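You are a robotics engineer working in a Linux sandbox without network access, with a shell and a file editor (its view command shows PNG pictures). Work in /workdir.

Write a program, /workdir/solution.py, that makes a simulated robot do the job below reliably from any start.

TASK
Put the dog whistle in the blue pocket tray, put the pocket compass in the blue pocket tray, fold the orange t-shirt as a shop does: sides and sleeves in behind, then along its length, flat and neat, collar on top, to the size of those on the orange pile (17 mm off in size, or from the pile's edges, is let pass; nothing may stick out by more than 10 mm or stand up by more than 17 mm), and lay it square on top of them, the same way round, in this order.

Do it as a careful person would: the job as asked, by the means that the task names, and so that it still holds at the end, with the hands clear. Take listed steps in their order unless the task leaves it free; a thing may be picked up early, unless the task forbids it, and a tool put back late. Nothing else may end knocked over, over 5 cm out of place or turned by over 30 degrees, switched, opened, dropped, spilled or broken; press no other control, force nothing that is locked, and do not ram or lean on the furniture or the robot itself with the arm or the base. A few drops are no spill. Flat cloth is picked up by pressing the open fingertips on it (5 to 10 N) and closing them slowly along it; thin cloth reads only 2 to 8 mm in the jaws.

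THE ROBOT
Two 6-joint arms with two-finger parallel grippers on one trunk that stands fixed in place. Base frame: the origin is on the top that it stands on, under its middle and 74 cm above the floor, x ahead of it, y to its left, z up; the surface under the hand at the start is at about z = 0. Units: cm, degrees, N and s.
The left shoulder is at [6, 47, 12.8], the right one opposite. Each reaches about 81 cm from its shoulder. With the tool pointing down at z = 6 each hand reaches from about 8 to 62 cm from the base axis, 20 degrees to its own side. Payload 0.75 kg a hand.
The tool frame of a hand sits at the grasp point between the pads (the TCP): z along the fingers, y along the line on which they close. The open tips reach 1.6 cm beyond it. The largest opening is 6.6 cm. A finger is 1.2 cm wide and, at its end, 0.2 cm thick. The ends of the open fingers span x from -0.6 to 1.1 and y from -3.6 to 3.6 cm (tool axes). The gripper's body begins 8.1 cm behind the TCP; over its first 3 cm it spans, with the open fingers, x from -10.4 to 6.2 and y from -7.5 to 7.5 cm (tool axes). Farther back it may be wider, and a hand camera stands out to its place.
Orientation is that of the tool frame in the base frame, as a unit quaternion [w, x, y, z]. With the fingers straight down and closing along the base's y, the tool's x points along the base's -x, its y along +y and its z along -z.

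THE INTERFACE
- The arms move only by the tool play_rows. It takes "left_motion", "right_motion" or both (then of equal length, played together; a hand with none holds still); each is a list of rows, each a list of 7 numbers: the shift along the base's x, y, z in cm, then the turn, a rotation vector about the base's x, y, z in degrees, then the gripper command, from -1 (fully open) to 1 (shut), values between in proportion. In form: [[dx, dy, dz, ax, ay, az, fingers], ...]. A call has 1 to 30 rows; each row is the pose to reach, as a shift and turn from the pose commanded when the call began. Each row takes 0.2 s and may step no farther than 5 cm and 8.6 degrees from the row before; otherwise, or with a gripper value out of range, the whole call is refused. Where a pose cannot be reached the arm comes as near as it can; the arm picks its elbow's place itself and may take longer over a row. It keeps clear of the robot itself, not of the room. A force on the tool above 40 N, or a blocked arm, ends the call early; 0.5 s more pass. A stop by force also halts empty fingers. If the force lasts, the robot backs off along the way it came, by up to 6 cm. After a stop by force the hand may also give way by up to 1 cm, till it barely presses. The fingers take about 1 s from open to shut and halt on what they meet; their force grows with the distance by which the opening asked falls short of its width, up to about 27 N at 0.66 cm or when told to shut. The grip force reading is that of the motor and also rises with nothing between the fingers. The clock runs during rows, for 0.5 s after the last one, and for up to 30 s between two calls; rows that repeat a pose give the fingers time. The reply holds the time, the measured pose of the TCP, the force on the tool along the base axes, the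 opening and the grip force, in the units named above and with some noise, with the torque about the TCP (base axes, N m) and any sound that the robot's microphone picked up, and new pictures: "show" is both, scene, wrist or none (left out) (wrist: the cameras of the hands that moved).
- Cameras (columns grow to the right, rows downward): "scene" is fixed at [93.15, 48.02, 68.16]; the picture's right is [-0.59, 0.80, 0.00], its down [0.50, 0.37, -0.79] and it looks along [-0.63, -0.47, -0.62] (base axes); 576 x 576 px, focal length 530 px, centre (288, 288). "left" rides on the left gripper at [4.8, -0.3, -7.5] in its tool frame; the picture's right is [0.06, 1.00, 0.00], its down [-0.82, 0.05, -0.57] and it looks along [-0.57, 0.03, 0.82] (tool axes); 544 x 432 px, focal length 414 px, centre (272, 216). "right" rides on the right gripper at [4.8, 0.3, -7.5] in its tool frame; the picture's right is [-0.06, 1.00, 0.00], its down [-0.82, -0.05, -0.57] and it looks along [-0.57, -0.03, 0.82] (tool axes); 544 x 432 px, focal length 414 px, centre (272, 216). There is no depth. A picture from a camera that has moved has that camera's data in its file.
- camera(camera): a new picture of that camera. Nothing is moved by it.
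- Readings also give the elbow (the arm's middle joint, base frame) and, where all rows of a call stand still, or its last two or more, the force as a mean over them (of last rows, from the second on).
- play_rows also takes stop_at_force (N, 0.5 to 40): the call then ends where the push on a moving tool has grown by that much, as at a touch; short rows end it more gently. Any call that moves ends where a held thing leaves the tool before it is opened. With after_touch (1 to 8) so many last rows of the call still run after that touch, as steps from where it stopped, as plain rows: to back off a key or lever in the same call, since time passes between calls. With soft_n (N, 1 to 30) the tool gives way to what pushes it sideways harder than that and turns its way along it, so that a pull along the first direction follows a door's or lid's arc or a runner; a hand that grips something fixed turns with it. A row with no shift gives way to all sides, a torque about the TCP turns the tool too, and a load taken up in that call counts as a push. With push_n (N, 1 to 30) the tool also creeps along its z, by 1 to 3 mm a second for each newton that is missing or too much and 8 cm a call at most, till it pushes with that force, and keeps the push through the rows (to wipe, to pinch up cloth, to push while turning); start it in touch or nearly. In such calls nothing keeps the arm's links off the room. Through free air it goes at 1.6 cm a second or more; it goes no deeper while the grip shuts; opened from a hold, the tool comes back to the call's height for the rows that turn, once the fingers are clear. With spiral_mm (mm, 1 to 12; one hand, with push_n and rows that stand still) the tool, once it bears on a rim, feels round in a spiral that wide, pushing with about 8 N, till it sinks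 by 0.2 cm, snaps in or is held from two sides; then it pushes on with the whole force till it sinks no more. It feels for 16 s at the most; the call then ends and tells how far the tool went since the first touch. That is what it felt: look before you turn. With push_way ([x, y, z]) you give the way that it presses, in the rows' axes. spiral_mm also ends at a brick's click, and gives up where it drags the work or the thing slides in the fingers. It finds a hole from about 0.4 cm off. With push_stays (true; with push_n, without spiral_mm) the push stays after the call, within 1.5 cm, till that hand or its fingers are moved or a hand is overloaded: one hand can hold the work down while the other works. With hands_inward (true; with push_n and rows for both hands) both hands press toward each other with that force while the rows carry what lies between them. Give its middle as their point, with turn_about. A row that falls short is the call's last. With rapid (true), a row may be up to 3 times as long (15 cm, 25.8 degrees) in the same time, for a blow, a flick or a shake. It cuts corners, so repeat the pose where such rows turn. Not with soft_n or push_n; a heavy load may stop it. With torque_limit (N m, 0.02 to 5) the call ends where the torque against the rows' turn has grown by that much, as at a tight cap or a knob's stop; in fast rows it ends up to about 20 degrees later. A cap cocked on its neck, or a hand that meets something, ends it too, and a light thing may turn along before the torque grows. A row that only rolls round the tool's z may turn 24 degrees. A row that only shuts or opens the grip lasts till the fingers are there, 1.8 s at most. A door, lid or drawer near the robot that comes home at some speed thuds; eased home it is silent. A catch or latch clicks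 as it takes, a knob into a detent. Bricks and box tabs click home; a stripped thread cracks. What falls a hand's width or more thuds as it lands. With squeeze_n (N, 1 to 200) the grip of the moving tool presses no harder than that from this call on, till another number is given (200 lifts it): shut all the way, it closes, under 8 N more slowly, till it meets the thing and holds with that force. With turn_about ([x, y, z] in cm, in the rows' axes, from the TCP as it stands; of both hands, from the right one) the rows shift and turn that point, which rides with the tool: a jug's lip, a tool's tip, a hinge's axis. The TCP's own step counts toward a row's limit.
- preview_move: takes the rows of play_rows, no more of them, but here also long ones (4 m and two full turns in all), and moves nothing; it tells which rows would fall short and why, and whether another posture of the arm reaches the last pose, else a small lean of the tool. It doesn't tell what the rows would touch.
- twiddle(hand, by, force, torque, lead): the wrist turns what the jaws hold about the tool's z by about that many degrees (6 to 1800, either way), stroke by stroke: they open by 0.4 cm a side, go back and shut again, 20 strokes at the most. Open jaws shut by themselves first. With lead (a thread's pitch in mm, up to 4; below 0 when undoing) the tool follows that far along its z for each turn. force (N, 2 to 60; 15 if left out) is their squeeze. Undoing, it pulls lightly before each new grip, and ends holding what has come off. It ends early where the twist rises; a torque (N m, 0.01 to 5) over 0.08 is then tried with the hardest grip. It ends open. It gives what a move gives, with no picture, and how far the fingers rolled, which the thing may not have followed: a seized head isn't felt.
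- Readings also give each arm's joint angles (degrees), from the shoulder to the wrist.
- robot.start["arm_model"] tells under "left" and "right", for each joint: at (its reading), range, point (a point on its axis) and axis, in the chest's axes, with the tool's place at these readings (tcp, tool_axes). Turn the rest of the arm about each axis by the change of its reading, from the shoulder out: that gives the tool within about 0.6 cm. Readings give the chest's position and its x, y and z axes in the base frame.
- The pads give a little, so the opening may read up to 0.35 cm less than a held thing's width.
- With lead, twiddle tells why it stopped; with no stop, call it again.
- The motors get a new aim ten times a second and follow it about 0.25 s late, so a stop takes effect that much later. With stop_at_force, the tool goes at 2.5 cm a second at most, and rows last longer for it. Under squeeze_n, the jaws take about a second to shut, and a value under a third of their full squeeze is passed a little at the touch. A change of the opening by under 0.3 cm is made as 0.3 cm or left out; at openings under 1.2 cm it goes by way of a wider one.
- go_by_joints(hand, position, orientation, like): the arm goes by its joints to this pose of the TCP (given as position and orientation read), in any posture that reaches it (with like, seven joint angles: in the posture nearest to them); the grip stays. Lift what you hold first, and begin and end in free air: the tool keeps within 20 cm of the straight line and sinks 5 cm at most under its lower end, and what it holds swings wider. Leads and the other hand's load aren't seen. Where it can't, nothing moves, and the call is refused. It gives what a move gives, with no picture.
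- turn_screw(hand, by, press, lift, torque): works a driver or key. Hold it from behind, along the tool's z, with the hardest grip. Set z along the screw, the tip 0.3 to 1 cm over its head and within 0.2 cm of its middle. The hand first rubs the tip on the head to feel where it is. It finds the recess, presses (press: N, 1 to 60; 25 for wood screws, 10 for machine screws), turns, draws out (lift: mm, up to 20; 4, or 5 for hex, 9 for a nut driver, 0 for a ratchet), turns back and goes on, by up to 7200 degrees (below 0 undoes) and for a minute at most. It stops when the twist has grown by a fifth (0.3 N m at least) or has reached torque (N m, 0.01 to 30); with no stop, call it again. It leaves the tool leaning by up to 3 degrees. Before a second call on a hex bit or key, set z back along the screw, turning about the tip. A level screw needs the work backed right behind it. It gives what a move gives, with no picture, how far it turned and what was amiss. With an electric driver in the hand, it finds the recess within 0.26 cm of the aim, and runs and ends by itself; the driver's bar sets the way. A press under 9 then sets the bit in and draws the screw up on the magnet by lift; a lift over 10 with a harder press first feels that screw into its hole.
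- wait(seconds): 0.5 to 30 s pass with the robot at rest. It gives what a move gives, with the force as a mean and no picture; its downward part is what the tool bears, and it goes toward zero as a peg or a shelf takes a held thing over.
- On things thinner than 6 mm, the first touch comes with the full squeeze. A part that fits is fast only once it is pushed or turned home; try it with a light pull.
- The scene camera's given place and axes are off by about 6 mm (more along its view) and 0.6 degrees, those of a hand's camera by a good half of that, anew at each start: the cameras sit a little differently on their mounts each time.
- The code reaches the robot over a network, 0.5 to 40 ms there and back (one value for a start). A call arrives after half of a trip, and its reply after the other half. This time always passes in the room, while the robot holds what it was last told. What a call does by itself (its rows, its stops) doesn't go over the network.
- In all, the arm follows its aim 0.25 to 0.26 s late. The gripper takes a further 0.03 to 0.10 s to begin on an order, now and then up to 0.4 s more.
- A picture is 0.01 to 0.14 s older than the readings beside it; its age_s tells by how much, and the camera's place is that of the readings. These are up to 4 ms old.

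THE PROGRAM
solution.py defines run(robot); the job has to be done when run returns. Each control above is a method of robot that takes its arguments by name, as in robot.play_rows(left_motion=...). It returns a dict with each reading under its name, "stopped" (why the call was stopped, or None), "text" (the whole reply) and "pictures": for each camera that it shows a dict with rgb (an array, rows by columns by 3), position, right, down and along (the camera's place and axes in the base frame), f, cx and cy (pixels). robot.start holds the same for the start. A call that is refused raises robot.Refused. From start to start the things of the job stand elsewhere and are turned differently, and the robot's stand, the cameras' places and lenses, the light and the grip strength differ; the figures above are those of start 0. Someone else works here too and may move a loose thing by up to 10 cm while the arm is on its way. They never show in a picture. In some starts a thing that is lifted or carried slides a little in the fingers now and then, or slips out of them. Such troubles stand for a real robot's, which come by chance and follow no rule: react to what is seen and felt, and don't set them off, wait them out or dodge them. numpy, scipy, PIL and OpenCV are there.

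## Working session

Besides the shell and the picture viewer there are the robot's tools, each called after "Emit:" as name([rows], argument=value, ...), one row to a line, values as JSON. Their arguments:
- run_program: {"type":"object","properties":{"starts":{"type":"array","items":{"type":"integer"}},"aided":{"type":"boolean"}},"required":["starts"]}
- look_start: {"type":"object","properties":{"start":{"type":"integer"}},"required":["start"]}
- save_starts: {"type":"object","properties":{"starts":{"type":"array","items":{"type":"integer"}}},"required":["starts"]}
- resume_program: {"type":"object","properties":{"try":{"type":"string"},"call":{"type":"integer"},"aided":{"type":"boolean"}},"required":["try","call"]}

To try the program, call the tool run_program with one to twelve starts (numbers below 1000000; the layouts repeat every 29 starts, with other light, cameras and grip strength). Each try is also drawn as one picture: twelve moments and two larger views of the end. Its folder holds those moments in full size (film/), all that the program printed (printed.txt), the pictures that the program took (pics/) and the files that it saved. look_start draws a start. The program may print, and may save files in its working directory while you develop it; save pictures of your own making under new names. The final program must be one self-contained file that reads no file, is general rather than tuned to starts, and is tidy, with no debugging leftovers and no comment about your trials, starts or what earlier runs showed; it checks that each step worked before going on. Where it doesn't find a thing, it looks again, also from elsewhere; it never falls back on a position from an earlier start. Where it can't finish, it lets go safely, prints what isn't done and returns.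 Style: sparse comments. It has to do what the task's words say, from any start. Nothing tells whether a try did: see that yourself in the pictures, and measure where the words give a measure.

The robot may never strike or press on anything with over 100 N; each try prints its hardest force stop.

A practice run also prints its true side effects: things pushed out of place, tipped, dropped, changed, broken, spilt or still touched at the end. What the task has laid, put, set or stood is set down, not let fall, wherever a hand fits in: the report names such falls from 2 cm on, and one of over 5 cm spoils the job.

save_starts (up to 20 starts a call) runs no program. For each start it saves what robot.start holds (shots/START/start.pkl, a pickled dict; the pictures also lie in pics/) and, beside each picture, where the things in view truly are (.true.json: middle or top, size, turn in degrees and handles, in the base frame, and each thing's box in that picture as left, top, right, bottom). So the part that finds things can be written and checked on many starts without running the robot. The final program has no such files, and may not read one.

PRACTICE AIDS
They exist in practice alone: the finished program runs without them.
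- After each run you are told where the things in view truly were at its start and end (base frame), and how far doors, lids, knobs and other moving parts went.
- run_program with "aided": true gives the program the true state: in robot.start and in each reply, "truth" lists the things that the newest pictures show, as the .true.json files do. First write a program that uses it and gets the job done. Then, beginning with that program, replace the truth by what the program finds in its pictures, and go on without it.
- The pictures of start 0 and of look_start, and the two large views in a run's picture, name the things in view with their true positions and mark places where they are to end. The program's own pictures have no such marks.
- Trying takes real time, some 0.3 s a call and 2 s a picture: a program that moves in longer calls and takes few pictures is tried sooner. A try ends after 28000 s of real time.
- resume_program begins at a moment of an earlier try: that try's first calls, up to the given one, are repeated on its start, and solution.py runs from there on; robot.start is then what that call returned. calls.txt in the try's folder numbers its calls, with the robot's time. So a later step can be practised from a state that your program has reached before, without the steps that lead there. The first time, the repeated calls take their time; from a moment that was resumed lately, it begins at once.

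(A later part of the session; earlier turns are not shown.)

View /workdir/view/a.png

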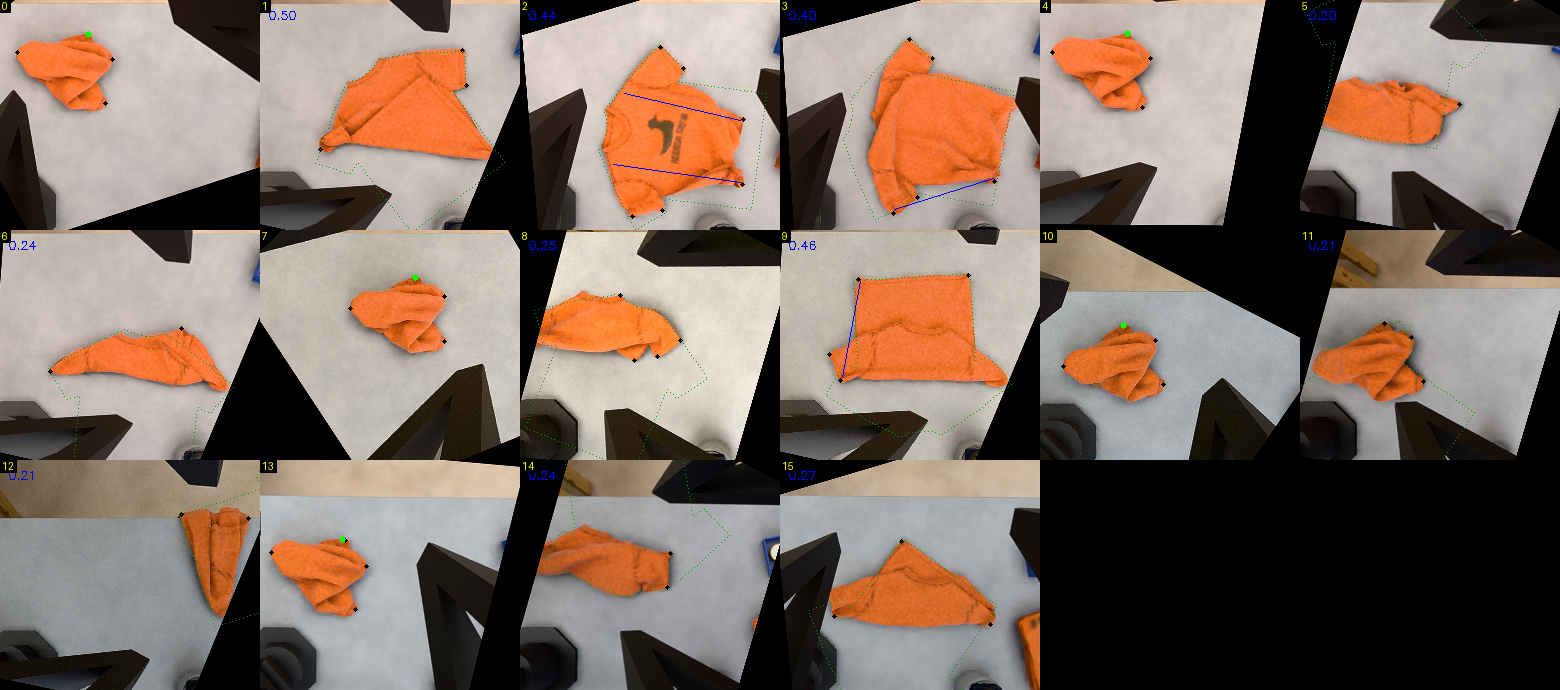

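```bash
cd /workdir; wc -l dev/*.py; cat dev/core.py dev/arms.py
```

```text
   65 dev/aid.py
  122 dev/arms.py
  152 dev/base.py
  162 dev/cal.py
  225 dev/cloth.py
  206 dev/core.py
  101 dev/dev.py
   36 dev/e1.py
   13 dev/e10.py
   67 dev/e11.py
   62 dev/e2.py
   58 dev/e3.py
   79 dev/e4.py
   19 dev/e7.py
   40 dev/e8.py
   54 dev/e9.py
  127 dev/fold.py
    8 dev/kin.py
   85 dev/see.py
  142 dev/shirt.py
  161 dev/things.py
 1984 total
from dataclasses import dataclass, replace

import cv2
import numpy as np
from scipy import ndimage, optimize
from scipy.spatial import cKDTree
from scipy.spatial.transform import Rotation as Rot

HANDS = ("left", "right")
SHOULDER = {"left": np.array([6.0, 47.0, 12.8]), "right": np.array([6.0, -47.0, 12.8])}
UP = np.array([0.0, 0.0, 1.0])
OPEN = 6.6


def vec(*v):
    return np.array(v, float)


def norm(v):
    return float(np.linalg.norm(v))


def unit(v):
    return np.asarray(v, float) / (norm(v) + 1e-12)


def cross(a, b):
    return vec(a[1] * b[2] - a[2] * b[1], a[2] * b[0] - a[0] * b[2], a[0] * b[1] - a[1] * b[0])


def angle(y, x):
    return float(np.degrees(np.arctan2(y, x)))


def heading(v):
    return angle(v[1], v[0])


def turned(rotvec):
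    return cv2.Rodrigues(np.radians(np.asarray(rotvec, float)))[0]


def turn_of(matrix):
    return np.degrees(cv2.Rodrigues(matrix)[0].ravel())


def along(deg):
    return vec(np.cos(np.radians(deg)), np.sin(np.radians(deg)))


def left_of(v):
    return vec(-v[1], v[0])


def wrap(a, period=360.0):
    return (a + period / 2) % period - period / 2


def at(p, z):
    return vec(p[0], p[1], z)


def bearing(hand, p):
    return heading(np.asarray(p)[:2] - SHOULDER[hand][:2])


@dataclass(frozen=True)
class Pose:
    """Fingers down with the camera facing `yaw`, then the tips leant by the vector `lean` (degrees)."""
    p: np.ndarray
    yaw: float
    lean: np.ndarray
    gap: float

    def axes(self):
        return turned((self.lean[1], -self.lean[0], 0)) @ turned((0, 0, self.yaw)) * (-1, 1, -1)

    def but(self, **changes):
        return replace(self, **changes)

    def to(self, p, z=None):
        return replace(self, p=np.asarray(p, float) if z is None else at(p, z))

    def up(self, dz):
        return self.to(self.p + dz * UP)

    def blend(self, other, t):
        return Pose(*(a + (b - a) * t for a, b in zip((self.p, self.yaw, self.lean, self.gap),
                                                      (other.p, other.yaw, other.lean, other.gap))))


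def apart(a, b):
    return max(norm(b.p - a.p), 0.55 * np.hypot(b.yaw - a.yaw, norm(b.lean - a.lean)))


def pose_from(hand, p, axes, gap):
    z = axes[:, 2]
    lean = unit(z[:2]) * angle(norm(z[:2]), -z[2])
    yaw = heading(turned((-lean[1], lean[0], 0)) @ -axes[:, 0])
    b = bearing(hand, p - 20 * z)
    return Pose(np.asarray(p, float), b + wrap(yaw - b), lean, gap)


def skeleton(hand, p, z):
    """Elbow, wrist, the shoulder's and elbow's axis, the forearm's direction and the wrist's hinge."""
    w = p - 20.0 * z - SHOULDER[hand]
    d, out = norm(w), unit(at(w, 0))
    upper = np.arctan2(w @ out, w[2]) - np.arccos(np.clip((d * d + 36.4) / (61.2 * d), -1, 1))
    elbow = 30.6 * (np.sin(upper) * out + np.cos(upper) * UP)
    fore = unit(w - elbow)
    return elbow, w, vec(-out[1], out[0], 0), fore, unit(cross(fore, z))


def joints(hand, pose):
    """Shoulder-to-wrist distance and the five joint angles after the waist."""
    _, y, z = pose.axes().T
    elbow, w, side, fore, hinge = skeleton(hand, pose.p, z)
    out = cross(side, UP)
    shoulder = angle(elbow @ out, elbow[2]) - 11.2
    return (norm(w), shoulder, angle(fore @ out, fore[2]) - shoulder, angle(cross(side, hinge) @ fore, side @ hinge),
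            angle(norm(cross(fore, z)), fore @ z), angle(cross(hinge, y) @ z, hinge @ y))


def posture(hand, pose):
    return vec(bearing(hand, pose.p - 20 * pose.axes()[:, 2]), *joints(hand, pose)[1:])


def bent(hand, p, axes, offsets):
    """Turn the six joints on by `offsets` from the posture that has the tool at p; gives the turn and the new p."""
    elbow, wrist, side, fore, hinge = skeleton(hand, p, axes[:, 2])
    total, p = np.eye(3), p - SHOULDER[hand]
    for axis, pivot, by in zip((axes[:, 2], hinge, fore, side, side, UP), (wrist, wrist, wrist, elbow, 0, 0), offsets[::-1]):
        step = turned(axis * by)
        total, p = step @ total, pivot + step @ (p - pivot)
    return total, p + SHOULDER[hand]


def strain(hand, pose):
    """Zero or less where the arm takes the pose with some room to spare."""
    d, shoulder, elbow, twist, bend, roll = joints(hand, pose)
    z = pose.axes()[:, 2]
    trunk = max(room - norm((pose.p - back * z)[:2]) for back, room in ((0, 8), (10, 15), (20, 11)))
    overhang = norm((pose.p - 20 * z - SHOULDER[hand])[:2])
    return max(4 * (d - 58.5), shoulder - 64, -95 - shoulder, elbow - 160, abs(twist) - 85,
               bend - 116, 12 - bend, abs(roll) - 164, 4 * trunk, 4 * (9 - overhang))


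def bulk(hand, pose):
    """Balls that cover the hand and the arm, as centres and radii."""
    axes = pose.axes()
    elbow, wrist = (SHOULDER[hand] + p for p in skeleton(hand, pose.p, axes[:, 2])[:2])
    grip = [(0, 0, -3), (-7, 0, -12), (0, -4, -11), (0, 4, -11), (4, 0, -9), (-2, 0, -16)]
    return (np.vstack([pose.p + grip @ axes.T, np.linspace(wrist, elbow, 6), np.linspace(elbow, SHOULDER[hand], 4)]),
            np.r_[4, 4.5, 4.5, 4.5, 3.5, 5, [4] * 10])


def room(poses):
    """The clearance between the two arms."""
    (a, ra), (b, rb) = (bulk(h, poses[h]) for h in HANDS)
    return (np.linalg.norm(a[:, None] - b, axis=-1) - ra[:, None] - rb).min()


def eased(hand, pose, most=80.0):
    """The pose with the least further lean, outward or inward, that the arm can take."""
    if strain(hand, pose) <= 0:
        return pose
    out = along(bearing(hand, pose.p))
    best = (np.inf, pose)
    for extra in sorted(np.arange(-40, most, 2.0), key=abs):
        tried = pose.but(lean=pose.lean + extra * out)
        s = strain(hand, tried)
        if s <= 0:
            return tried
        best = min(best, (s, tried), key=lambda b: b[0])
    return best[1]


def facing(hand, p, yaw=None, gap=OPEN, lean=(0.0, 0.0), period=360.0):
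    b = bearing(hand, p)
    return eased(hand, Pose(np.asarray(p, float), b if yaw is None else b + wrap(yaw - b, period), vec(*lean), gap))


LENS = vec(4.8, 0, -7.5)
SIGHT = unit(vec(-0.53, 0, 0.85))


def view_pose(hand, target, distance, near, slants=(0, 10, 20, 30)):
    """A pose from which the hand's camera looks at target, as steeply and as close to `near` as can be."""
    best = (np.inf, None)
    b = bearing(hand, target)
    for slant in slants:
        for side in (0,) if slant == 0 else (-40, 0, 40):
            ray = at(np.sin(np.radians(slant)) * along(b + side), -np.cos(np.radians(slant)))
            base = turned(unit(cross(SIGHT, ray)) * angle(norm(cross(SIGHT, ray)), SIGHT @ ray))
            for spin in range(0, 360, 15):
                axes = turned(spin * ray) @ base
                pose = pose_from(hand, at(target, 0) - distance * ray - axes @ LENS, axes, OPEN)
                cost = 20 * max(0, strain(hand, pose)) + slant + 0.05 * abs(pose.yaw - near.yaw) + 0.2 * abs(joints(hand, pose)[3])
                best = min(best, (cost, pose), key=lambda c: c[0])
    return best[1]


def tool_reading(reply, hand):
    w, x, y, z = reply[hand + "_orientation"]
    return vec(*reply[hand + "_position"]), Rot.from_quat([x, y, z, w]).as_matrix()


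class Unfinished(Exception):
    """The job can't be carried on."""


class Mishap(Exception):
    """A step has gone wrong and can be tried again."""


class Arms:
    """Takes true poses and makes up for joint offsets, friction and sag."""
    FRICTION = vec(0.2, 0.8, 0.45, 0, 0, 0)
    SAG = vec(0, 1.5, 0, 0, 0, 0)

    def __init__(self, robot):
        self.robot, self.last, self.settled = robot, robot.start, True
        self.cal = Calibration()
        self.way = {h: np.zeros(6) for h in HANDS}
        self.trim = {h: np.zeros(3) for h in HANDS}
        self.aim = {h: self.read(h, min(OPEN, self.gap(h))) for h in HANDS}
        self.sent = {h: self.order(h, self.aim[h]) for h in HANDS}

    def gap(self, hand):
        return self.last[hand + "_grip_width"]

    def read(self, hand, gap=0.0):
        p, axes = tool_reading(self.last, hand)
        turn, p = bent(hand, p, axes, self.cal.offsets(hand))
        return pose_from(hand, p, turn @ axes, gap)

    def order(self, hand, pose):
        axes = pose.axes()
        turn, p = bent(hand, pose.p, axes, self.FRICTION * self.way[hand] - self.SAG - self.cal.offsets(hand))
        return p + self.trim[hand], turn @ axes

    def calibrate(self, shots):
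        before = {h: self.read(h) for h in HANDS}
        self.cal.fit(shots)
        for h, old in before.items():
            new = self.read(h, self.aim[h].gap)
            self.aim[h] = new.to(new.p + self.aim[h].p - old.p)
        for shot in shots:
            shot.cam = self.cal.camera(shot)

    def path(self, legs, pace):
        hands = [h for h in HANDS if any(h in leg for leg in legs)]
        now, rows = {h: self.aim[h] for h in hands}, []
        for leg in legs:
            goal = {h: leg.get(h, now[h]) for h in hands}
            n = max(leg.get("rows", 1), *(int(np.ceil(apart(now[h], goal[h]) / leg.get("pace", pace))) for h in hands))
            between = [{h: now[h].blend(goal[h], i / n) for h in hands} for i in range(1, n)]
            rows += [{h: eased(h, q) if strain(h, q) > 2 else q for h, q in row.items()} for row in between] + [goal]
            now = goal
        return rows

    def orders(self, poses, most):
        """Commands for the poses, with more put in wherever a step would be too long."""
        was, sent, rows = dict(self.aim), dict(self.sent), []
        for row in poses:
            for h, q in row.items():
                self.way[h] = np.clip(self.way[h] + posture(h, q) - posture(h, was[h]), -1, 1)
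            new = {h: self.order(h, q) for h, q in row.items()}
            steps = {h: (new[h][0] - sent[h][0], turn_of(new[h][1] @ sent[h][1].T)) for h in row}
            n = 1 + int(max(max(norm(shift) / 4.95, norm(turn) / 8.5) for shift, turn in steps.values()) / most)
            rows += [{h: (sent[h][0] + shift * i / n, turned(turn * i / n) @ sent[h][1], row[h].gap)
                      for h, (shift, turn) in steps.items()} for i in range(1, n + 1)]
            was, sent = row, new
        return rows

    def play(self, rows, options):
        motions = {h + "_motion": [[*map(float, p - self.sent[h][0]), *map(float, turn_of(axes @ self.sent[h][1].T)),
                                    float(np.clip(1 - 2 * gap / OPEN, -1, 1))] for p, axes, gap in (row[h] for row in rows)]
                   for h in rows[0]}
        self.last, self.settled = self.robot.play_rows(**motions, **options), False
        self.sent.update({h: order[:2] for h, order in rows[-1].items()})
        return not (self.last["stopped"] or "out of reach" in self.last["text"])

    def move(self, *legs, pace=4.0, **options):
        """Each leg maps hands to poses and may set its own "pace" (cm a row) or least number of "rows"."""
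        poses = self.path(legs, pace)
        if min(room({**self.aim, **row}) for row in poses) < min(0.5, room(self.aim) - 0.5):
            raise Mishap("the arms would meet")
        rapid = max(leg.get("pace", pace) for leg in legs) > 5
        rows = self.orders(poses, 3 if rapid else 1)
        if rapid:
            options["rapid"] = True
        done = all(self.play(rows[i:i + 30], options) for i in range(0, len(rows), 30))
        for h, pose in poses[-1].items():
            now = self.read(h, pose.gap)
            self.aim[h] = pose if done else now
            if self.last["stopped"]:
                self.sent[h] = tool_reading(self.last, h)
            elif "push_n" in options:
                self.aim[h] = self.aim[h].to(now.p)
                p, axes = self.order(h, self.aim[h])
                self.sent[h] = p + 0.6 * axes[:, 2], axes
            elif not done:
                self.sent[h] = self.order(h, now)
            elif pose.p[2] > 4.5:
                self.trim[h] += np.clip(0.4 * (pose.p - now.p), -0.5, 0.5)
        if not done and "stop_at_force" not in options and max(apart(self.aim[h], q) for h, q in poses[-1].items()) > 2.5:
            raise Mishap("an arm was stopped")

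    def settle(self, hands, within=0.3, axes=(1, 1, 1)):
        for _ in range(3):
            off = {h: (self.aim[h].p - self.read(h).p) * axes for h in hands}
            if max(map(norm, off.values())) < within:
                return
            for h in hands:
                self.trim[h] += np.clip(off[h], -1.2, 1.2)
            self.play(self.orders([{h: self.aim[h] for h in hands}], 1), {})

    def go(self, *legs):
        self.move(*legs, pace=9.0)

    def look(self, name):
        if not self.settled:
            self.last, self.settled = self.robot.wait(seconds=0.5), True
        shot = Shot(name, {**self.last, **self.robot.camera(camera=name)})
        shot.cam = self.cal.camera(shot)
        return shot
```

```bash
cd /workdir; cat dev/cloth.py dev/fold.py dev/dev.py dev/e11.py
```

```text
TIPS = 1.6
PINCH_GAP = 3.2


def pinch_pose(hand, spot, closing, skews=60, gap=PINCH_GAP, then=0.0, lean=(0.0, 0.0)):
    """Fingertips on the table, closing along `closing` or near it; the hand can also turn on by `then` degrees."""
    best, b = (np.inf, None), bearing(hand, spot)
    for skew in range(-skews, skews + 1, 10):
        for flip in (90, 270):
            yaw = b + wrap(heading(closing) + flip + skew - b)
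            square = square_lean(hand, at(spot, TIPS), yaw, gap)
            for pose in (square, eased(hand, square.but(lean=vec(*lean)))):
                uneven = abs(pose.lean @ left_of(along(yaw)))
                cost = (max(0, strain(hand, pose)) + (skew / 25) ** 2 + 0.03 * norm(pose.lean - lean) + (uneven / 12) ** 2
                        + 0.01 * abs(yaw - b) + 0.2 * max(0, abs(yaw + then - b) - 140))
                best = min(best, (cost, pose), key=lambda c: c[0])
    pose = best[1]
    tips = TIPS * pose.axes()[:, 2]
    return pose.to(at(spot, 0.01 * norm(pose.lean)) - tips)


def pinch(arms, poses):
    """Presses the open fingertips on the cloth and closes them."""
    if max(strain(h, q) for h, q in poses.items()) > 4:
        raise Mishap("the cloth is out of reach")
    arms.go(raised(arms, poses, 14), {h: eased(h, q.up(11)) for h, q in poses.items()}, {**{h: q.up(2.6) for h, q in poses.items()}, "pace": 3.5})
    arms.settle(poses, 0.35, (1, 1, 0))
    arms.move({h: q.up(0.1) for h, q in poses.items()}, {**poses, "rows": 3}, {h: q.but(gap=0) for h, q in poses.items()}, push_n=6)
    check_hold(arms, poses)


def check_hold(arms, hands):
    if min(arms.gap(h) for h in hands) < 0.05:
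        raise Mishap("a hand has no cloth in it")


def tipped(hand, tips, yaw, lean=(0.0, 0.0), gap=0.0):
    """The pose that has the fingertips at a point."""
    pose = eased(hand, Pose(tips + TIPS * UP, yaw, vec(*lean), gap))
    return pose.to(tips - TIPS * pose.axes()[:, 2])


def tips_of(pose):
    return pose.p + TIPS * pose.axes()[:, 2]


def let_go(arms, ways):
    """Opens each hand while it strokes on along its way, and lifts it."""
    def leg(on, up, gap):
        return {h: eased(h, arms.aim[h].but(p=arms.aim[h].p + at(on * way, up), gap=gap)) for h, way in ways.items()}
    arms.move(leg(0.8, 0, 2.0), {**leg(3.0, 0.4, 2.4), "rows": 2}, leg(3.0, 9, 3.0))


ARC = ((1, 1), (0.83, 0.93), (0.64, 0.81), (0.4, 0.61), (0.2, 0.4), (0.07, 0.19), (0, 0))


def sweep(ends, yaws, way, depths, travels, inward=0.0):
    """Legs that bring the fingertips from `depths` above and `travels` before their ends down to them."""
    span = norm(np.ptp(list(ends.values()), axis=0))
    legs = []
    for back, height in ARC:
        tips = {h: p + at(-back * travels[h] * way, height * (depths[h] - p[2])) for h, p in ends.items()}
        mid = np.mean(list(tips.values()), 0)
        legs.append({h: tipped(h, mid + span / 2 * unit(p - mid), yaws[h], inward * unit(mid - p)[:2]) for h, p in tips.items()})
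    return legs


def cramped(hand, leg):
    """Whether the hand, or the cloth that it holds, is out of reach or too near the trunk."""
    ends = [q.p[:2] for q in leg.values()]
    line = np.linspace(ends[0], ends[-1], 21)
    nearest = min(line, key=norm)
    mine = norm(nearest - leg[hand].p[:2]) <= norm(ends[0] - ends[-1]) / 2
    return strain(hand, leg[hand]) > 0 or (mine and norm(nearest) < 11) or norm(leg[hand].p[:2]) < 15


def hang(arms, leg):
    lift = {h: eased(h, arms.aim[h].blend(q, 0.3).to(arms.aim[h].blend(q, 0.3).p, 0.55 * q.p[2])) for h, q in leg.items()}
    arms.move(lift, leg, pace=4.6)
    check_hold(arms, leg)


def tauten(arms, most):
    """Draws the left hand away till the cloth is felt; gives the span at which it is just taut."""
    apart_now = tips_of(arms.aim["left"]) - tips_of(arms.aim["right"])
    goal = tips_of(arms.aim["right"]) + most * unit(apart_now)
    arms.move({"left": tipped("left", goal, arms.aim["left"].yaw)}, pace=2, stop_at_force=9)
    check_hold(arms, HANDS)
    span = norm(tips_of(arms.read("left")) - tips_of(arms.read("right")))
    log('taut', round(norm(apart_now), 1), round(span, 1), most, bool(arms.last["stopped"]))
    return max(norm(apart_now), span - (1.0 if arms.last["stopped"] else 0))


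def descent(ends, yaws, way, depth, spare=5.0):
    """The sweep for cloth that hangs `depth` deep, cut short for a hand that lacks the room."""
    depths, travels = {h: depth for h in ends}, {h: depth + spare for h in ends}
    while True:
        legs = sweep(ends, yaws, way, depths, travels)
        short = {h for leg in legs[:3] for h in leg if cramped(h, leg) and travels[h] > 0.65 * depth}
        if not short:
            return legs
        for h in short:
            travels[h] -= 1


def lay(arms, end, line, spans, yaws, way, depth):
    """Hangs the cloth up between the hands, stretches it and lays it down trailing, the right hand ending at `end`."""
    def legs(span):
        return descent({"left": end + at(span * line, 0), "right": end}, yaws, way, depth)

    hang(arms, legs(spans[0])[0])
    span = tauten(arms, spans[1]) if spans[1] > spans[0] + 1 else spans[0]
    tag('hang'); arms.look('scene')
    arms.move(*legs(span)[1:], pace=4.4)
    check_hold(arms, HANDS)


def give_up_hold(arms):
    """Lowers whatever is held to the table's middle and lets it go."""
    held = [h for h in HANDS if arms.aim[h].gap == 0 and arms.gap(h) > 0.05 and arms.aim[h].p[2] > 6]
    for h in HANDS:
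        if h not in held:
            arms.move({h: arms.aim[h].but(gap=4)}, raised(arms, [h], 14))
            arms.go(parked(h))
    if held:
        tips = {h: tips_of(arms.aim[h]) for h in held}
        shift = vec(28, 10) - np.mean(list(tips.values()), 0)[:2]
        for z in (None, 2.5):
            arms.move({h: tipped(h, at(p[:2] + shift, z or p[2]), arms.aim[h].yaw) for h, p in tips.items()})
        let_go(arms, {h: vec(0, 0) for h in held})


@dataclass(frozen=True)
class Site:
    pile: Box
    front: float
    right: float


def free_side(pile, tray):
    """The least y at which cloth lies clear of the pile and the tray."""
    return max(box.point(*(box.size / 2 * (a, b)))[1] for box in (pile, tray) for a in (-1, 1) for b in (-1, 1))


def look_over(arms, site, centre, distance=64):
    """The loose shirt, seen from above and again wherever a finger or the picture's edge cuts it off."""
    shots = []
    for _ in range(3):
        hand = "left" if centre[1] > -2 else "right"
        arms.go(raised(arms, HANDS, 12), {**parked(other(hand)), hand: view_pose(hand, centre, distance, arms.aim[hand])})
        shots.append(arms.look(hand))
        sheet = Sheet(shots, site.pile)
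        if sheet.area > 100 and sheet.cut < 1.5:
            break
        centre = np.median(sheet.gaps, 0) if sheet.area > 100 else vec(32, 30 - 20 * len(shots))
        distance = 50
    if sheet.area < 100:
        raise Unfinished("the t-shirt is not to be seen")
    return sheet


def shake_out(arms, site, end):
    """Trails the shirt from one end, takes the far tip as well and lays it down stretched between the two."""
    tip, inward = end[:2]
    pinch(arms, {"left": pinch_pose("left", tip + 1.2 * inward, inward, gap=4.2)})
    goal = vec(min(34, site.front - 20), 52, 2.5)
    legs = descent({"left": goal}, {"left": arms.aim["left"].yaw}, vec(0, 1), 54, 2)
    hang(arms, legs[0])
    arms.move(*legs[1:], pace=4.4)
    tag('bundle')
    bundle = Sheet([survey(arms, "right", vec(goal[0], 14), 56)], site.pile)
    check_hold(arms, ["left"])
    tips = bundle.corners() if bundle.area > 50 else []
    if not tips:
        raise Mishap("the far tip is not to be seen")
    tip, inward, _ = max(tips, key=lambda c: norm(c[0] - goal[:2]))
    pinch(arms, {"right": pinch_pose("right", tip + 0.5 * inward, inward, gap=4.0)})
    span = min(42, norm(tip - goal[:2]) - 2)
    end = vec(21, max(site.right + 9, -8), 1)
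    lay(arms, end, vec(0, 1), (span, 49), {h: arms.aim[h].yaw for h in HANDS}, vec(-1, 0), 32)
    let_go(arms, {"left": vec(0, 1), "right": vec(0, -1)})


def shoulder_lie(sheet, lie, side):
    """The pattern's place as fitted to one shoulder, if that lies flat and free."""
    lie = lie.refined(sheet, part(vec(11 * side, 3), 19))
    return lie if matched(lie, sheet, part(vec(10 * side, 2.6), 7)) > 0.8 else None


def side_hold(sheet, lie, side):
    """Where to take one side: spot and closing way for each hand, the longest span and the depth of the hang."""
    across, down = lie.axes() * [[side], [1]]
    hem = sheet.corner(lie.place(HEM * (side, 1)), -unit(across + down), 11)
    shoulder = shoulder_lie(sheet, lie, side)
    cuff = sheet.corner(lie.place(CUFF * (side, 1)), -across, 8)
    if hem is None or (shoulder is None and cuff is None):
        return None
    right = (hem[0] + 0.8 * hem[1], hem[1])
    if shoulder is not None:
        return {"left": (shoulder.place((11 * side, 5.0)), across), "right": right}, 38, 37.5, 86
    return {"left": (cuff[0] + cuff[1], cuff[1]), "right": right}, 32, 47, 105


def lay_by_side(arms, site, sheet, lie):
    """Takes the shirt by a shoulder or cuff and the hem's corner below it, and lays it down toward the robot."""
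    turn = wrap(-90 - lie.turn)
    for side in sorted((1, -1), key=lambda s: -s * lie.axes()[0] @ vec(1, -0.5)):
        hold = side_hold(sheet, lie, side)
        if hold is None or abs(turn) > 115:
            continue
        grips, longest, depth, line = hold
        poses = {h: pinch_pose(h, *grips[h], 20 if h == "left" and longest > 35 else 60, 3.5, turn) for h in HANDS}
        span = norm(grips["left"][0] - grips["right"][0])
        if (max(strain(h, q) for h, q in poses.items()) > 3 or room(poses) < 2 or not 22 < span < longest + 3
                or max(q.p[0] for q in poses.values()) > site.front - 1.5):
            continue
        log('side', side, 'depth', depth, 'turn', round(turn))
        pinch(arms, poses)
        lay(arms, vec(15.3, max(site.right + 7, -8), 0.8), along(line), (min(span, longest) - 3.5, longest),
            {h: poses[h].yaw + turn for h in HANDS}, vec(-1, 0), depth)
        let_go(arms, {"left": vec(-1, 0), "right": unit(vec(-1, -1))})
        return True
    return False


RIDGE = PINCH_GAP / 2


def line_grips(sheet, ends):
    """Points just inside the shoulder's edge and the hem on the line through `ends`."""
    way = unit(ends[1] - ends[0])
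    cloth = GRID[sheet.cells] - ends[0]
    reach = [(cloth @ way)[np.abs(cloth @ left_of(way) - off) < 0.3] for off in (-RIDGE, RIDGE)]
    return {"left": ends[0] + (max(r.min() for r in reach) + 0.8) * way, "right": ends[0] + (min(r.max() for r in reach) - 1.0) * way}


def far_fold_grips(sheet, lie):
    """The ends of the far fold line and the ways across it, if the shirt lies face up with both ends of it flat."""
    if sheet.ink < 7 or abs(wrap(lie.turn + 90)) > 50:
        return None
    across, down = lie.axes() * [[-1], [1]]
    shoulder = shoulder_lie(sheet, lie, -1)
    corner = sheet.corner(lie.place(HEM * (-1, 1)), -unit(across + down), 7)
    if shoulder is None or corner is None:
        return None
    pattern = part(vec(-13, 43), 7.5)
    hem = Lie(lie.top + corner[0] - lie.place(HEM * (-1, 1)), lie.turn).refined(sheet, pattern)
    if matched(hem, sheet, pattern) < 0.8:
        return None
    return {"left": (shoulder.place((-9.45, 4.0)), shoulder.axes()[0]), "right": (hem.place((-9.45, 42.0)), hem.axes()[0])}


def fold_far_side(arms, site, grips):
    """Lifted on the fold line and laid down away from the robot, the shirt lies on its own side and sleeve."""
    turn = wrap(90 - heading(grips["left"][0] - grips["right"][0]))
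    poses = {h: pinch_pose(h, *grips[h], 0, then=turn) for h in HANDS}
    pinch(arms, poses)
    span = min(38, norm(grips["left"][0] - grips["right"][0])) - 0.5
    lay(arms, vec(min(42, site.front - 5), max(site.right + 4, -10), 0.6), vec(0, 1), (span, 38),
        {h: poses[h].yaw + turn for h in HANDS}, vec(1, 0), 35)
    let_go(arms, {h: vec(1, 0) for h in HANDS})


def edge_line(sheet, outward, middle_only=0.8):
    """A point on the straight edge that faces `outward`, and its outward normal."""
    for _ in range(3):
        facing_out = sheet.points[sheet.normals @ outward > 0.93]
        reach = facing_out @ outward
        edge = facing_out[reach > np.percentile(reach, 80) - 2.0]
        way = cv2.fitLine(np.float32(edge), cv2.DIST_HUBER, 0, 0.01, 0.01).ravel().astype(float)
        outward = left_of(way[:2]) * np.sign(left_of(way[:2]) @ outward)
    return way[2:], outward


def fold_near_side(arms, sheet):
    point, outward = edge_line(sheet, vec(1, 0))
    base = point - 18.7 * outward
    spots = line_grips(sheet, [base + 20 * left_of(outward), base - 20 * left_of(outward)])
    poses = {h: pinch_pose(h, p, outward, 0) for h, p in spots.items()}
    pinch(arms, poses)
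    ends = {h: at(p + RIDGE * outward, 0.6) for h, p in spots.items()}
    legs = sweep(ends, {h: q.yaw for h, q in poses.items()}, -outward, {"left": 16.5, "right": 12}, {"left": 18, "right": 13})
    arms.move(*legs[-3::-1], pace=3.5)
    tag('hang'); arms.look('scene')
    arms.move(*legs[1:], pace=3.5)
    let_go(arms, {h: -outward for h in HANDS})


def fold_length(arms, site, sheet):
    strip = box_round(GRID[sheet.cells])
    down = -strip.axis * np.sign(strip.axis[1])
    out = left_of(down)
    cloth = GRID[sheet.cells]
    line = (cloth @ down).min() + 22.7
    band = cloth[np.abs(cloth @ down - line) < RIDGE] @ out
    spots = {"left": line * down + (band.max() - 1.2) * out, "right": line * down + (band.min() + 1.2) * out}
    turn = wrap(-heading(down))
    poses = {h: pinch_pose(h, p, down, 0, then=turn, lean=16 * unit(spots[other(h)] - p)) for h, p in spots.items()}
    pinch(arms, poses)
    span = norm(spots["left"] - spots["right"])
    x, y = min(41, site.front - 5), max(site.right + 5, -9)
    ends = {"left": vec(x, y + span, 1.0), "right": vec(x, y, 1.0)}
    legs = sweep(ends, {h: poses[h].yaw + turn for h in HANDS}, vec(1, 0), {h: 22.5 for h in HANDS}, {h: 25 for h in HANDS}, 16)
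    mid = (spots["left"] + spots["right"]) / 2
    goal = (tips_of(legs[0]["left"]) + tips_of(legs[0]["right"])) / 2
    swing = []
    for t, turned_by, z in ((0, 0, 8), (0.1, 0, 16), (0.3, 0.1, 22), (0.55, 0.4, 22.5), (0.8, 0.7, 22.5)):
        arm = span / 2 * along(heading(out) + turned_by * turn)
        centre = mid + t * (goal[:2] - mid)
        swing.append({h: tipped(h, at(centre + sign * arm, z), poses[h].yaw + turned_by * turn, -16 * sign * unit(arm)) for h, sign in zip(HANDS, (1, -1))})
    arms.move(*swing, legs[0], pace=3.5)
    tag('hang'); arms.look('scene')
    arms.move(*legs[1:], pace=3.5)
    let_go(arms, {h: vec(1, 0) for h in HANDS})


def carry_hanging(arms, site, sheet, pile):
    packet = box_round(GRID[sheet.cells])
    axis = packet.axis * np.sign(packet.axis[0])
    point, outward = edge_line(sheet, axis)
    spot = point + ((packet.centre - point) @ left_of(outward)) * left_of(outward) - 1.0 * outward
    turn = wrap(heading(pile.axis) - heading(outward))
    pose = pinch_pose("right", spot, outward, 0, 3.6, turn)
    arms.go(parked("left"))
    pinch(arms, {"right": pose})
    end = at(pile.point(11.45 - 2.2, 0), 4.2 + 1.0)
    legs = sweep({"right": end}, {"right": pose.yaw + turn}, pile.axis, {"right": 4.2 + 22}, {"right": 22})
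    arms.move({"right": eased("right", arms.aim["right"].to(at(spot - 6 * outward, 14)))}, {"right": eased("right", arms.aim["right"].to(at(spot - 12 * outward, 28)))}, legs[0], pace=3.5)
    tag('hang'); arms.look('scene')
    arms.move(*legs[1:], pace=3)
    let_go(arms, {"right": pile.axis})


def carry_dragging(arms, site, sheet, pile):
    packet = box_round(GRID[sheet.cells])
    axis = packet.axis * np.sign(packet.axis[0])
    point, outward = edge_line(sheet, -left_of(axis))
    spot = point + ((packet.centre - point) @ left_of(outward)) * left_of(outward) - 1.0 * outward
    way = -left_of(pile.axis)
    turn = wrap(heading(way) - heading(outward))
    pose = pinch_pose("right", spot, outward, 0, 4.0, turn)
    arms.go(parked("left"))
    pinch(arms, {"right": pose})
    rim, end = pile.point(0, 9.45), pile.point(0, -9.45 + 2.4)
    legs = [{"right": tipped("right", at(p, z), pose.yaw + k * turn)} for p, z, k in (
        (spot, 8, 0), (rim - 2 * way, 11, 0.7), (rim + 6 * way, 11, 1))]
    arms.move(*legs, pace=2.5)
    tag('hang'); arms.look('scene')
    arms.move(*[{"right": tipped("right", at(p, z), pose.yaw + turn)} for p, z in ((end - 4 * way, 9), (end - way, 6.8), (end, 5.6))], pace=2.5)
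    let_go(arms, {"right": way})

import os, time, pickle, re, traceback
LOG = open("log.txt", "w") if os.path.exists("printed.txt") else None
START = int(re.findall(r"start(\d+)", os.getcwd())[-1]) if "start" in os.getcwd() else -1
T0 = time.time()


def log(*a):
    print(*a, file=LOG, flush=True)


np.set_printoptions(precision=1, suppress=True)
_move, _settle, _look = Arms.move, Arms.settle, Arms.look
NSHOT = [0]
TAG = [""]


def tag(t):
    TAG[0] = t
    log("==", t)


def state(A, hands, what):
    L = A.last
    log(f" t={L['clock']} r={time.time()-T0:.0f} {what} " + " | ".join(
        f"{h[0]} p={A.read(h).p} e={A.read(h).p - A.aim[h].p} tr={A.trim[h]} F={vec(*L[h + '_force']).round()} w={A.gap(h)}" for h in hands))
    if L["stopped"]: log("   STOP", L["stopped"][:200])
    for l in L["text"].split("\n"):
        if "out of reach" in l or "sound" in l: log("   ", l[:220])


def move(self, *legs, **options):
    try:
        _move(self, *legs, **options)
    finally:
        state(self, [h for h in HANDS if any(h in l for l in legs)], "push" if "push_n" in options else "move")


def settle(self, hands, *a, **k):
    t = self.last["clock"]
    _settle(self, hands, *a, **k)
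    if self.last["clock"] != t: state(self, hands, "settle")


class Spy:
    def __init__(self, robot):
        self._r = robot

    def __getattr__(self, k):
        return getattr(self._r, k)

    def camera(self, camera):
        self.reply = self._r.camera(camera=camera)
        return self.reply


def look(self, name):
    shot = _look(self, name)
    r = {**self.last, **self.robot.reply}
    self.truth = r.get("truth")
    pickle.dump(dict(cam=name, state={k: v for k, v in r.items() if k not in ("pictures", "arm_model", "truth")}, pic=r["pictures"][name],
                     truth=self.truth, tag=TAG[0], errors=self.cal.errors), open(f"shot{NSHOT[0]:03d}.pkl", "wb"))
    pickle.dump({k: getattr(self, k) for k in ("way", "trim", "sent")} | dict(errors=self.cal.errors, aim={h: vars(q) for h, q in self.aim.items()}), open(f"arms{NSHOT[0]:03d}.pkl", "wb"))
    log(f"   shot {NSHOT[0]} {name} {TAG[0]} t={r['clock']}")
    NSHOT[0] += 1
    return shot


Arms.move, Arms.settle, Arms.look = move, settle, look


def true_shirt(A, cam="scene"):
    A.look(cam)
    t = [t for t in A.truth if t["name"] == "orange t-shirt"][0]
    log("   shirt", {k: t[k] for k in ("own_corners", "neck", "lies_open", "top_z")})
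    return np.array(t["own_corners"]), np.array(t["neck"]), np.array(t["centre"])


def truth(A, name):
    return [t for t in A.robot.start.get("truth", []) if t["name"] == name]


def resumed(robot, folder, n):
    A = Arms.__new__(Arms)
    d = pickle.load(open(f"/workdir/runs/{folder}/arms{n:03d}.pkl", "rb"))
    A.robot, A.last, A.settled, A.cal = Spy(robot), robot.start, True, Calibration()
    A.cal.errors, A.way, A.trim, A.sent = d["errors"], d["way"], d["trim"], d["sent"]
    A.aim = {h: Pose(**q) for h, q in d["aim"].items()}
    A.look("scene")
    T = [t for t in A.truth if t["name"].startswith("folded")]
    T.sort(key=lambda t: -t["centre"][2])
    return A, Box(vec(*T[0]["centre"][:2]), along(T[0]["yaw"] - 90), vec(22.9, 18.9))


def run(robot):
    try:
        trial(robot)
    except Exception:
        log(traceback.format_exc())
        print("EXC", traceback.format_exc().splitlines()[-1][:100])



def flatten(A, site, centre):
    rng, lays = np.random.default_rng(1), 0
    for attempt in range(9):
        tag(f'flat{attempt}')
        sheet = look_over(A, site, centre, 64 if attempt else 46)
        true_shirt(A)
        lie = best_lie(sheet)
        log('* sheet area', sheet.area, 'cut', round(sheet.cut), 'ink', sheet.ink, 'lie', lie.top, round(lie.turn), 'match', round(matched(lie, sheet), 2))
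        try:
            grips = far_fold_grips(sheet, lie)
            if grips:
                log('* far fold')
                fold_far_side(A, site, grips)
                return
            centre = vec(32, 15)
            if lays < 4 and matched(lie, sheet) > 0.3 and lay_by_side(A, site, sheet, lie):
                lays += 1
                continue
            lays = 0
            ends = [e for e in (sheet.lobes()[:1] if attempt == 0 else sheet.corners()) if e[0][0] < site.front - 2 and norm(e[0] - SHOULDER['left'][:2]) < 62 and norm(e[0]) > 14]
            end = ends[rng.integers(len(ends))]
            log('* shake', end[0])
            shake_out(A, site, end)
        except Mishap as e:
            log('* MISHAP', e)
            give_up_hold(A)
    raise Unfinished('not flat')


def trial(robot):
    A = Arms(Spy(robot))
    tag('cal')
    shots = first_look(A)
    log('errors', A.cal.errors, np.round([A.cal.tip_doubt(h) for h in HANDS], 2))
    table = Table(shots)
    pile = find_pile(shots, table)
    pile = replace(pile, axis=pile.axis * np.sign(pile.axis[0]))
    tag('stow')
    tray = stow(A, shots, table)
    site = Site(pile, table.edge, free_side(pile, tray))
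    log('*', site)
    flatten(A, site, middle(Sheet([s for s in shots if s.cam.p[2] > 35], pile).cells))
    tag('far')
    sheet = look_over(A, site, vec(28, 14))
    true_shirt(A)
    fold_near_side(A, sheet)
    tag('near')
    sheet = look_over(A, site, vec(33, 14))
    true_shirt(A)
    strip = box_round(GRID[sheet.cells])
    log('* strip', strip, sheet.area)
    if abs(strip.size - (43, 19)).max() > 6:
        return
    fold_length(A, site, sheet)
    tag('packet')
    sheet = look_over(A, site, vec(30, 2), 48)
    true_shirt(A)
    log('* packet', box_round(GRID[sheet.cells]), sheet.area)
    T = sorted(truth(A, 'folded orange t-shirt') + [t for t in A.truth if t['name'].startswith('folded')], key=lambda t: -t['centre'][2])
    if T:
        pile = Box(vec(*T[0]['centre'][:2]), along(T[0]['yaw'] - 90), vec(22.9, 18.9))
    (carry_hanging, carry_dragging)[START % 2](A, site, sheet, pile)
    tag('piled')
    survey(A, 'right', pile.centre, 45)
    true_shirt(A)
```

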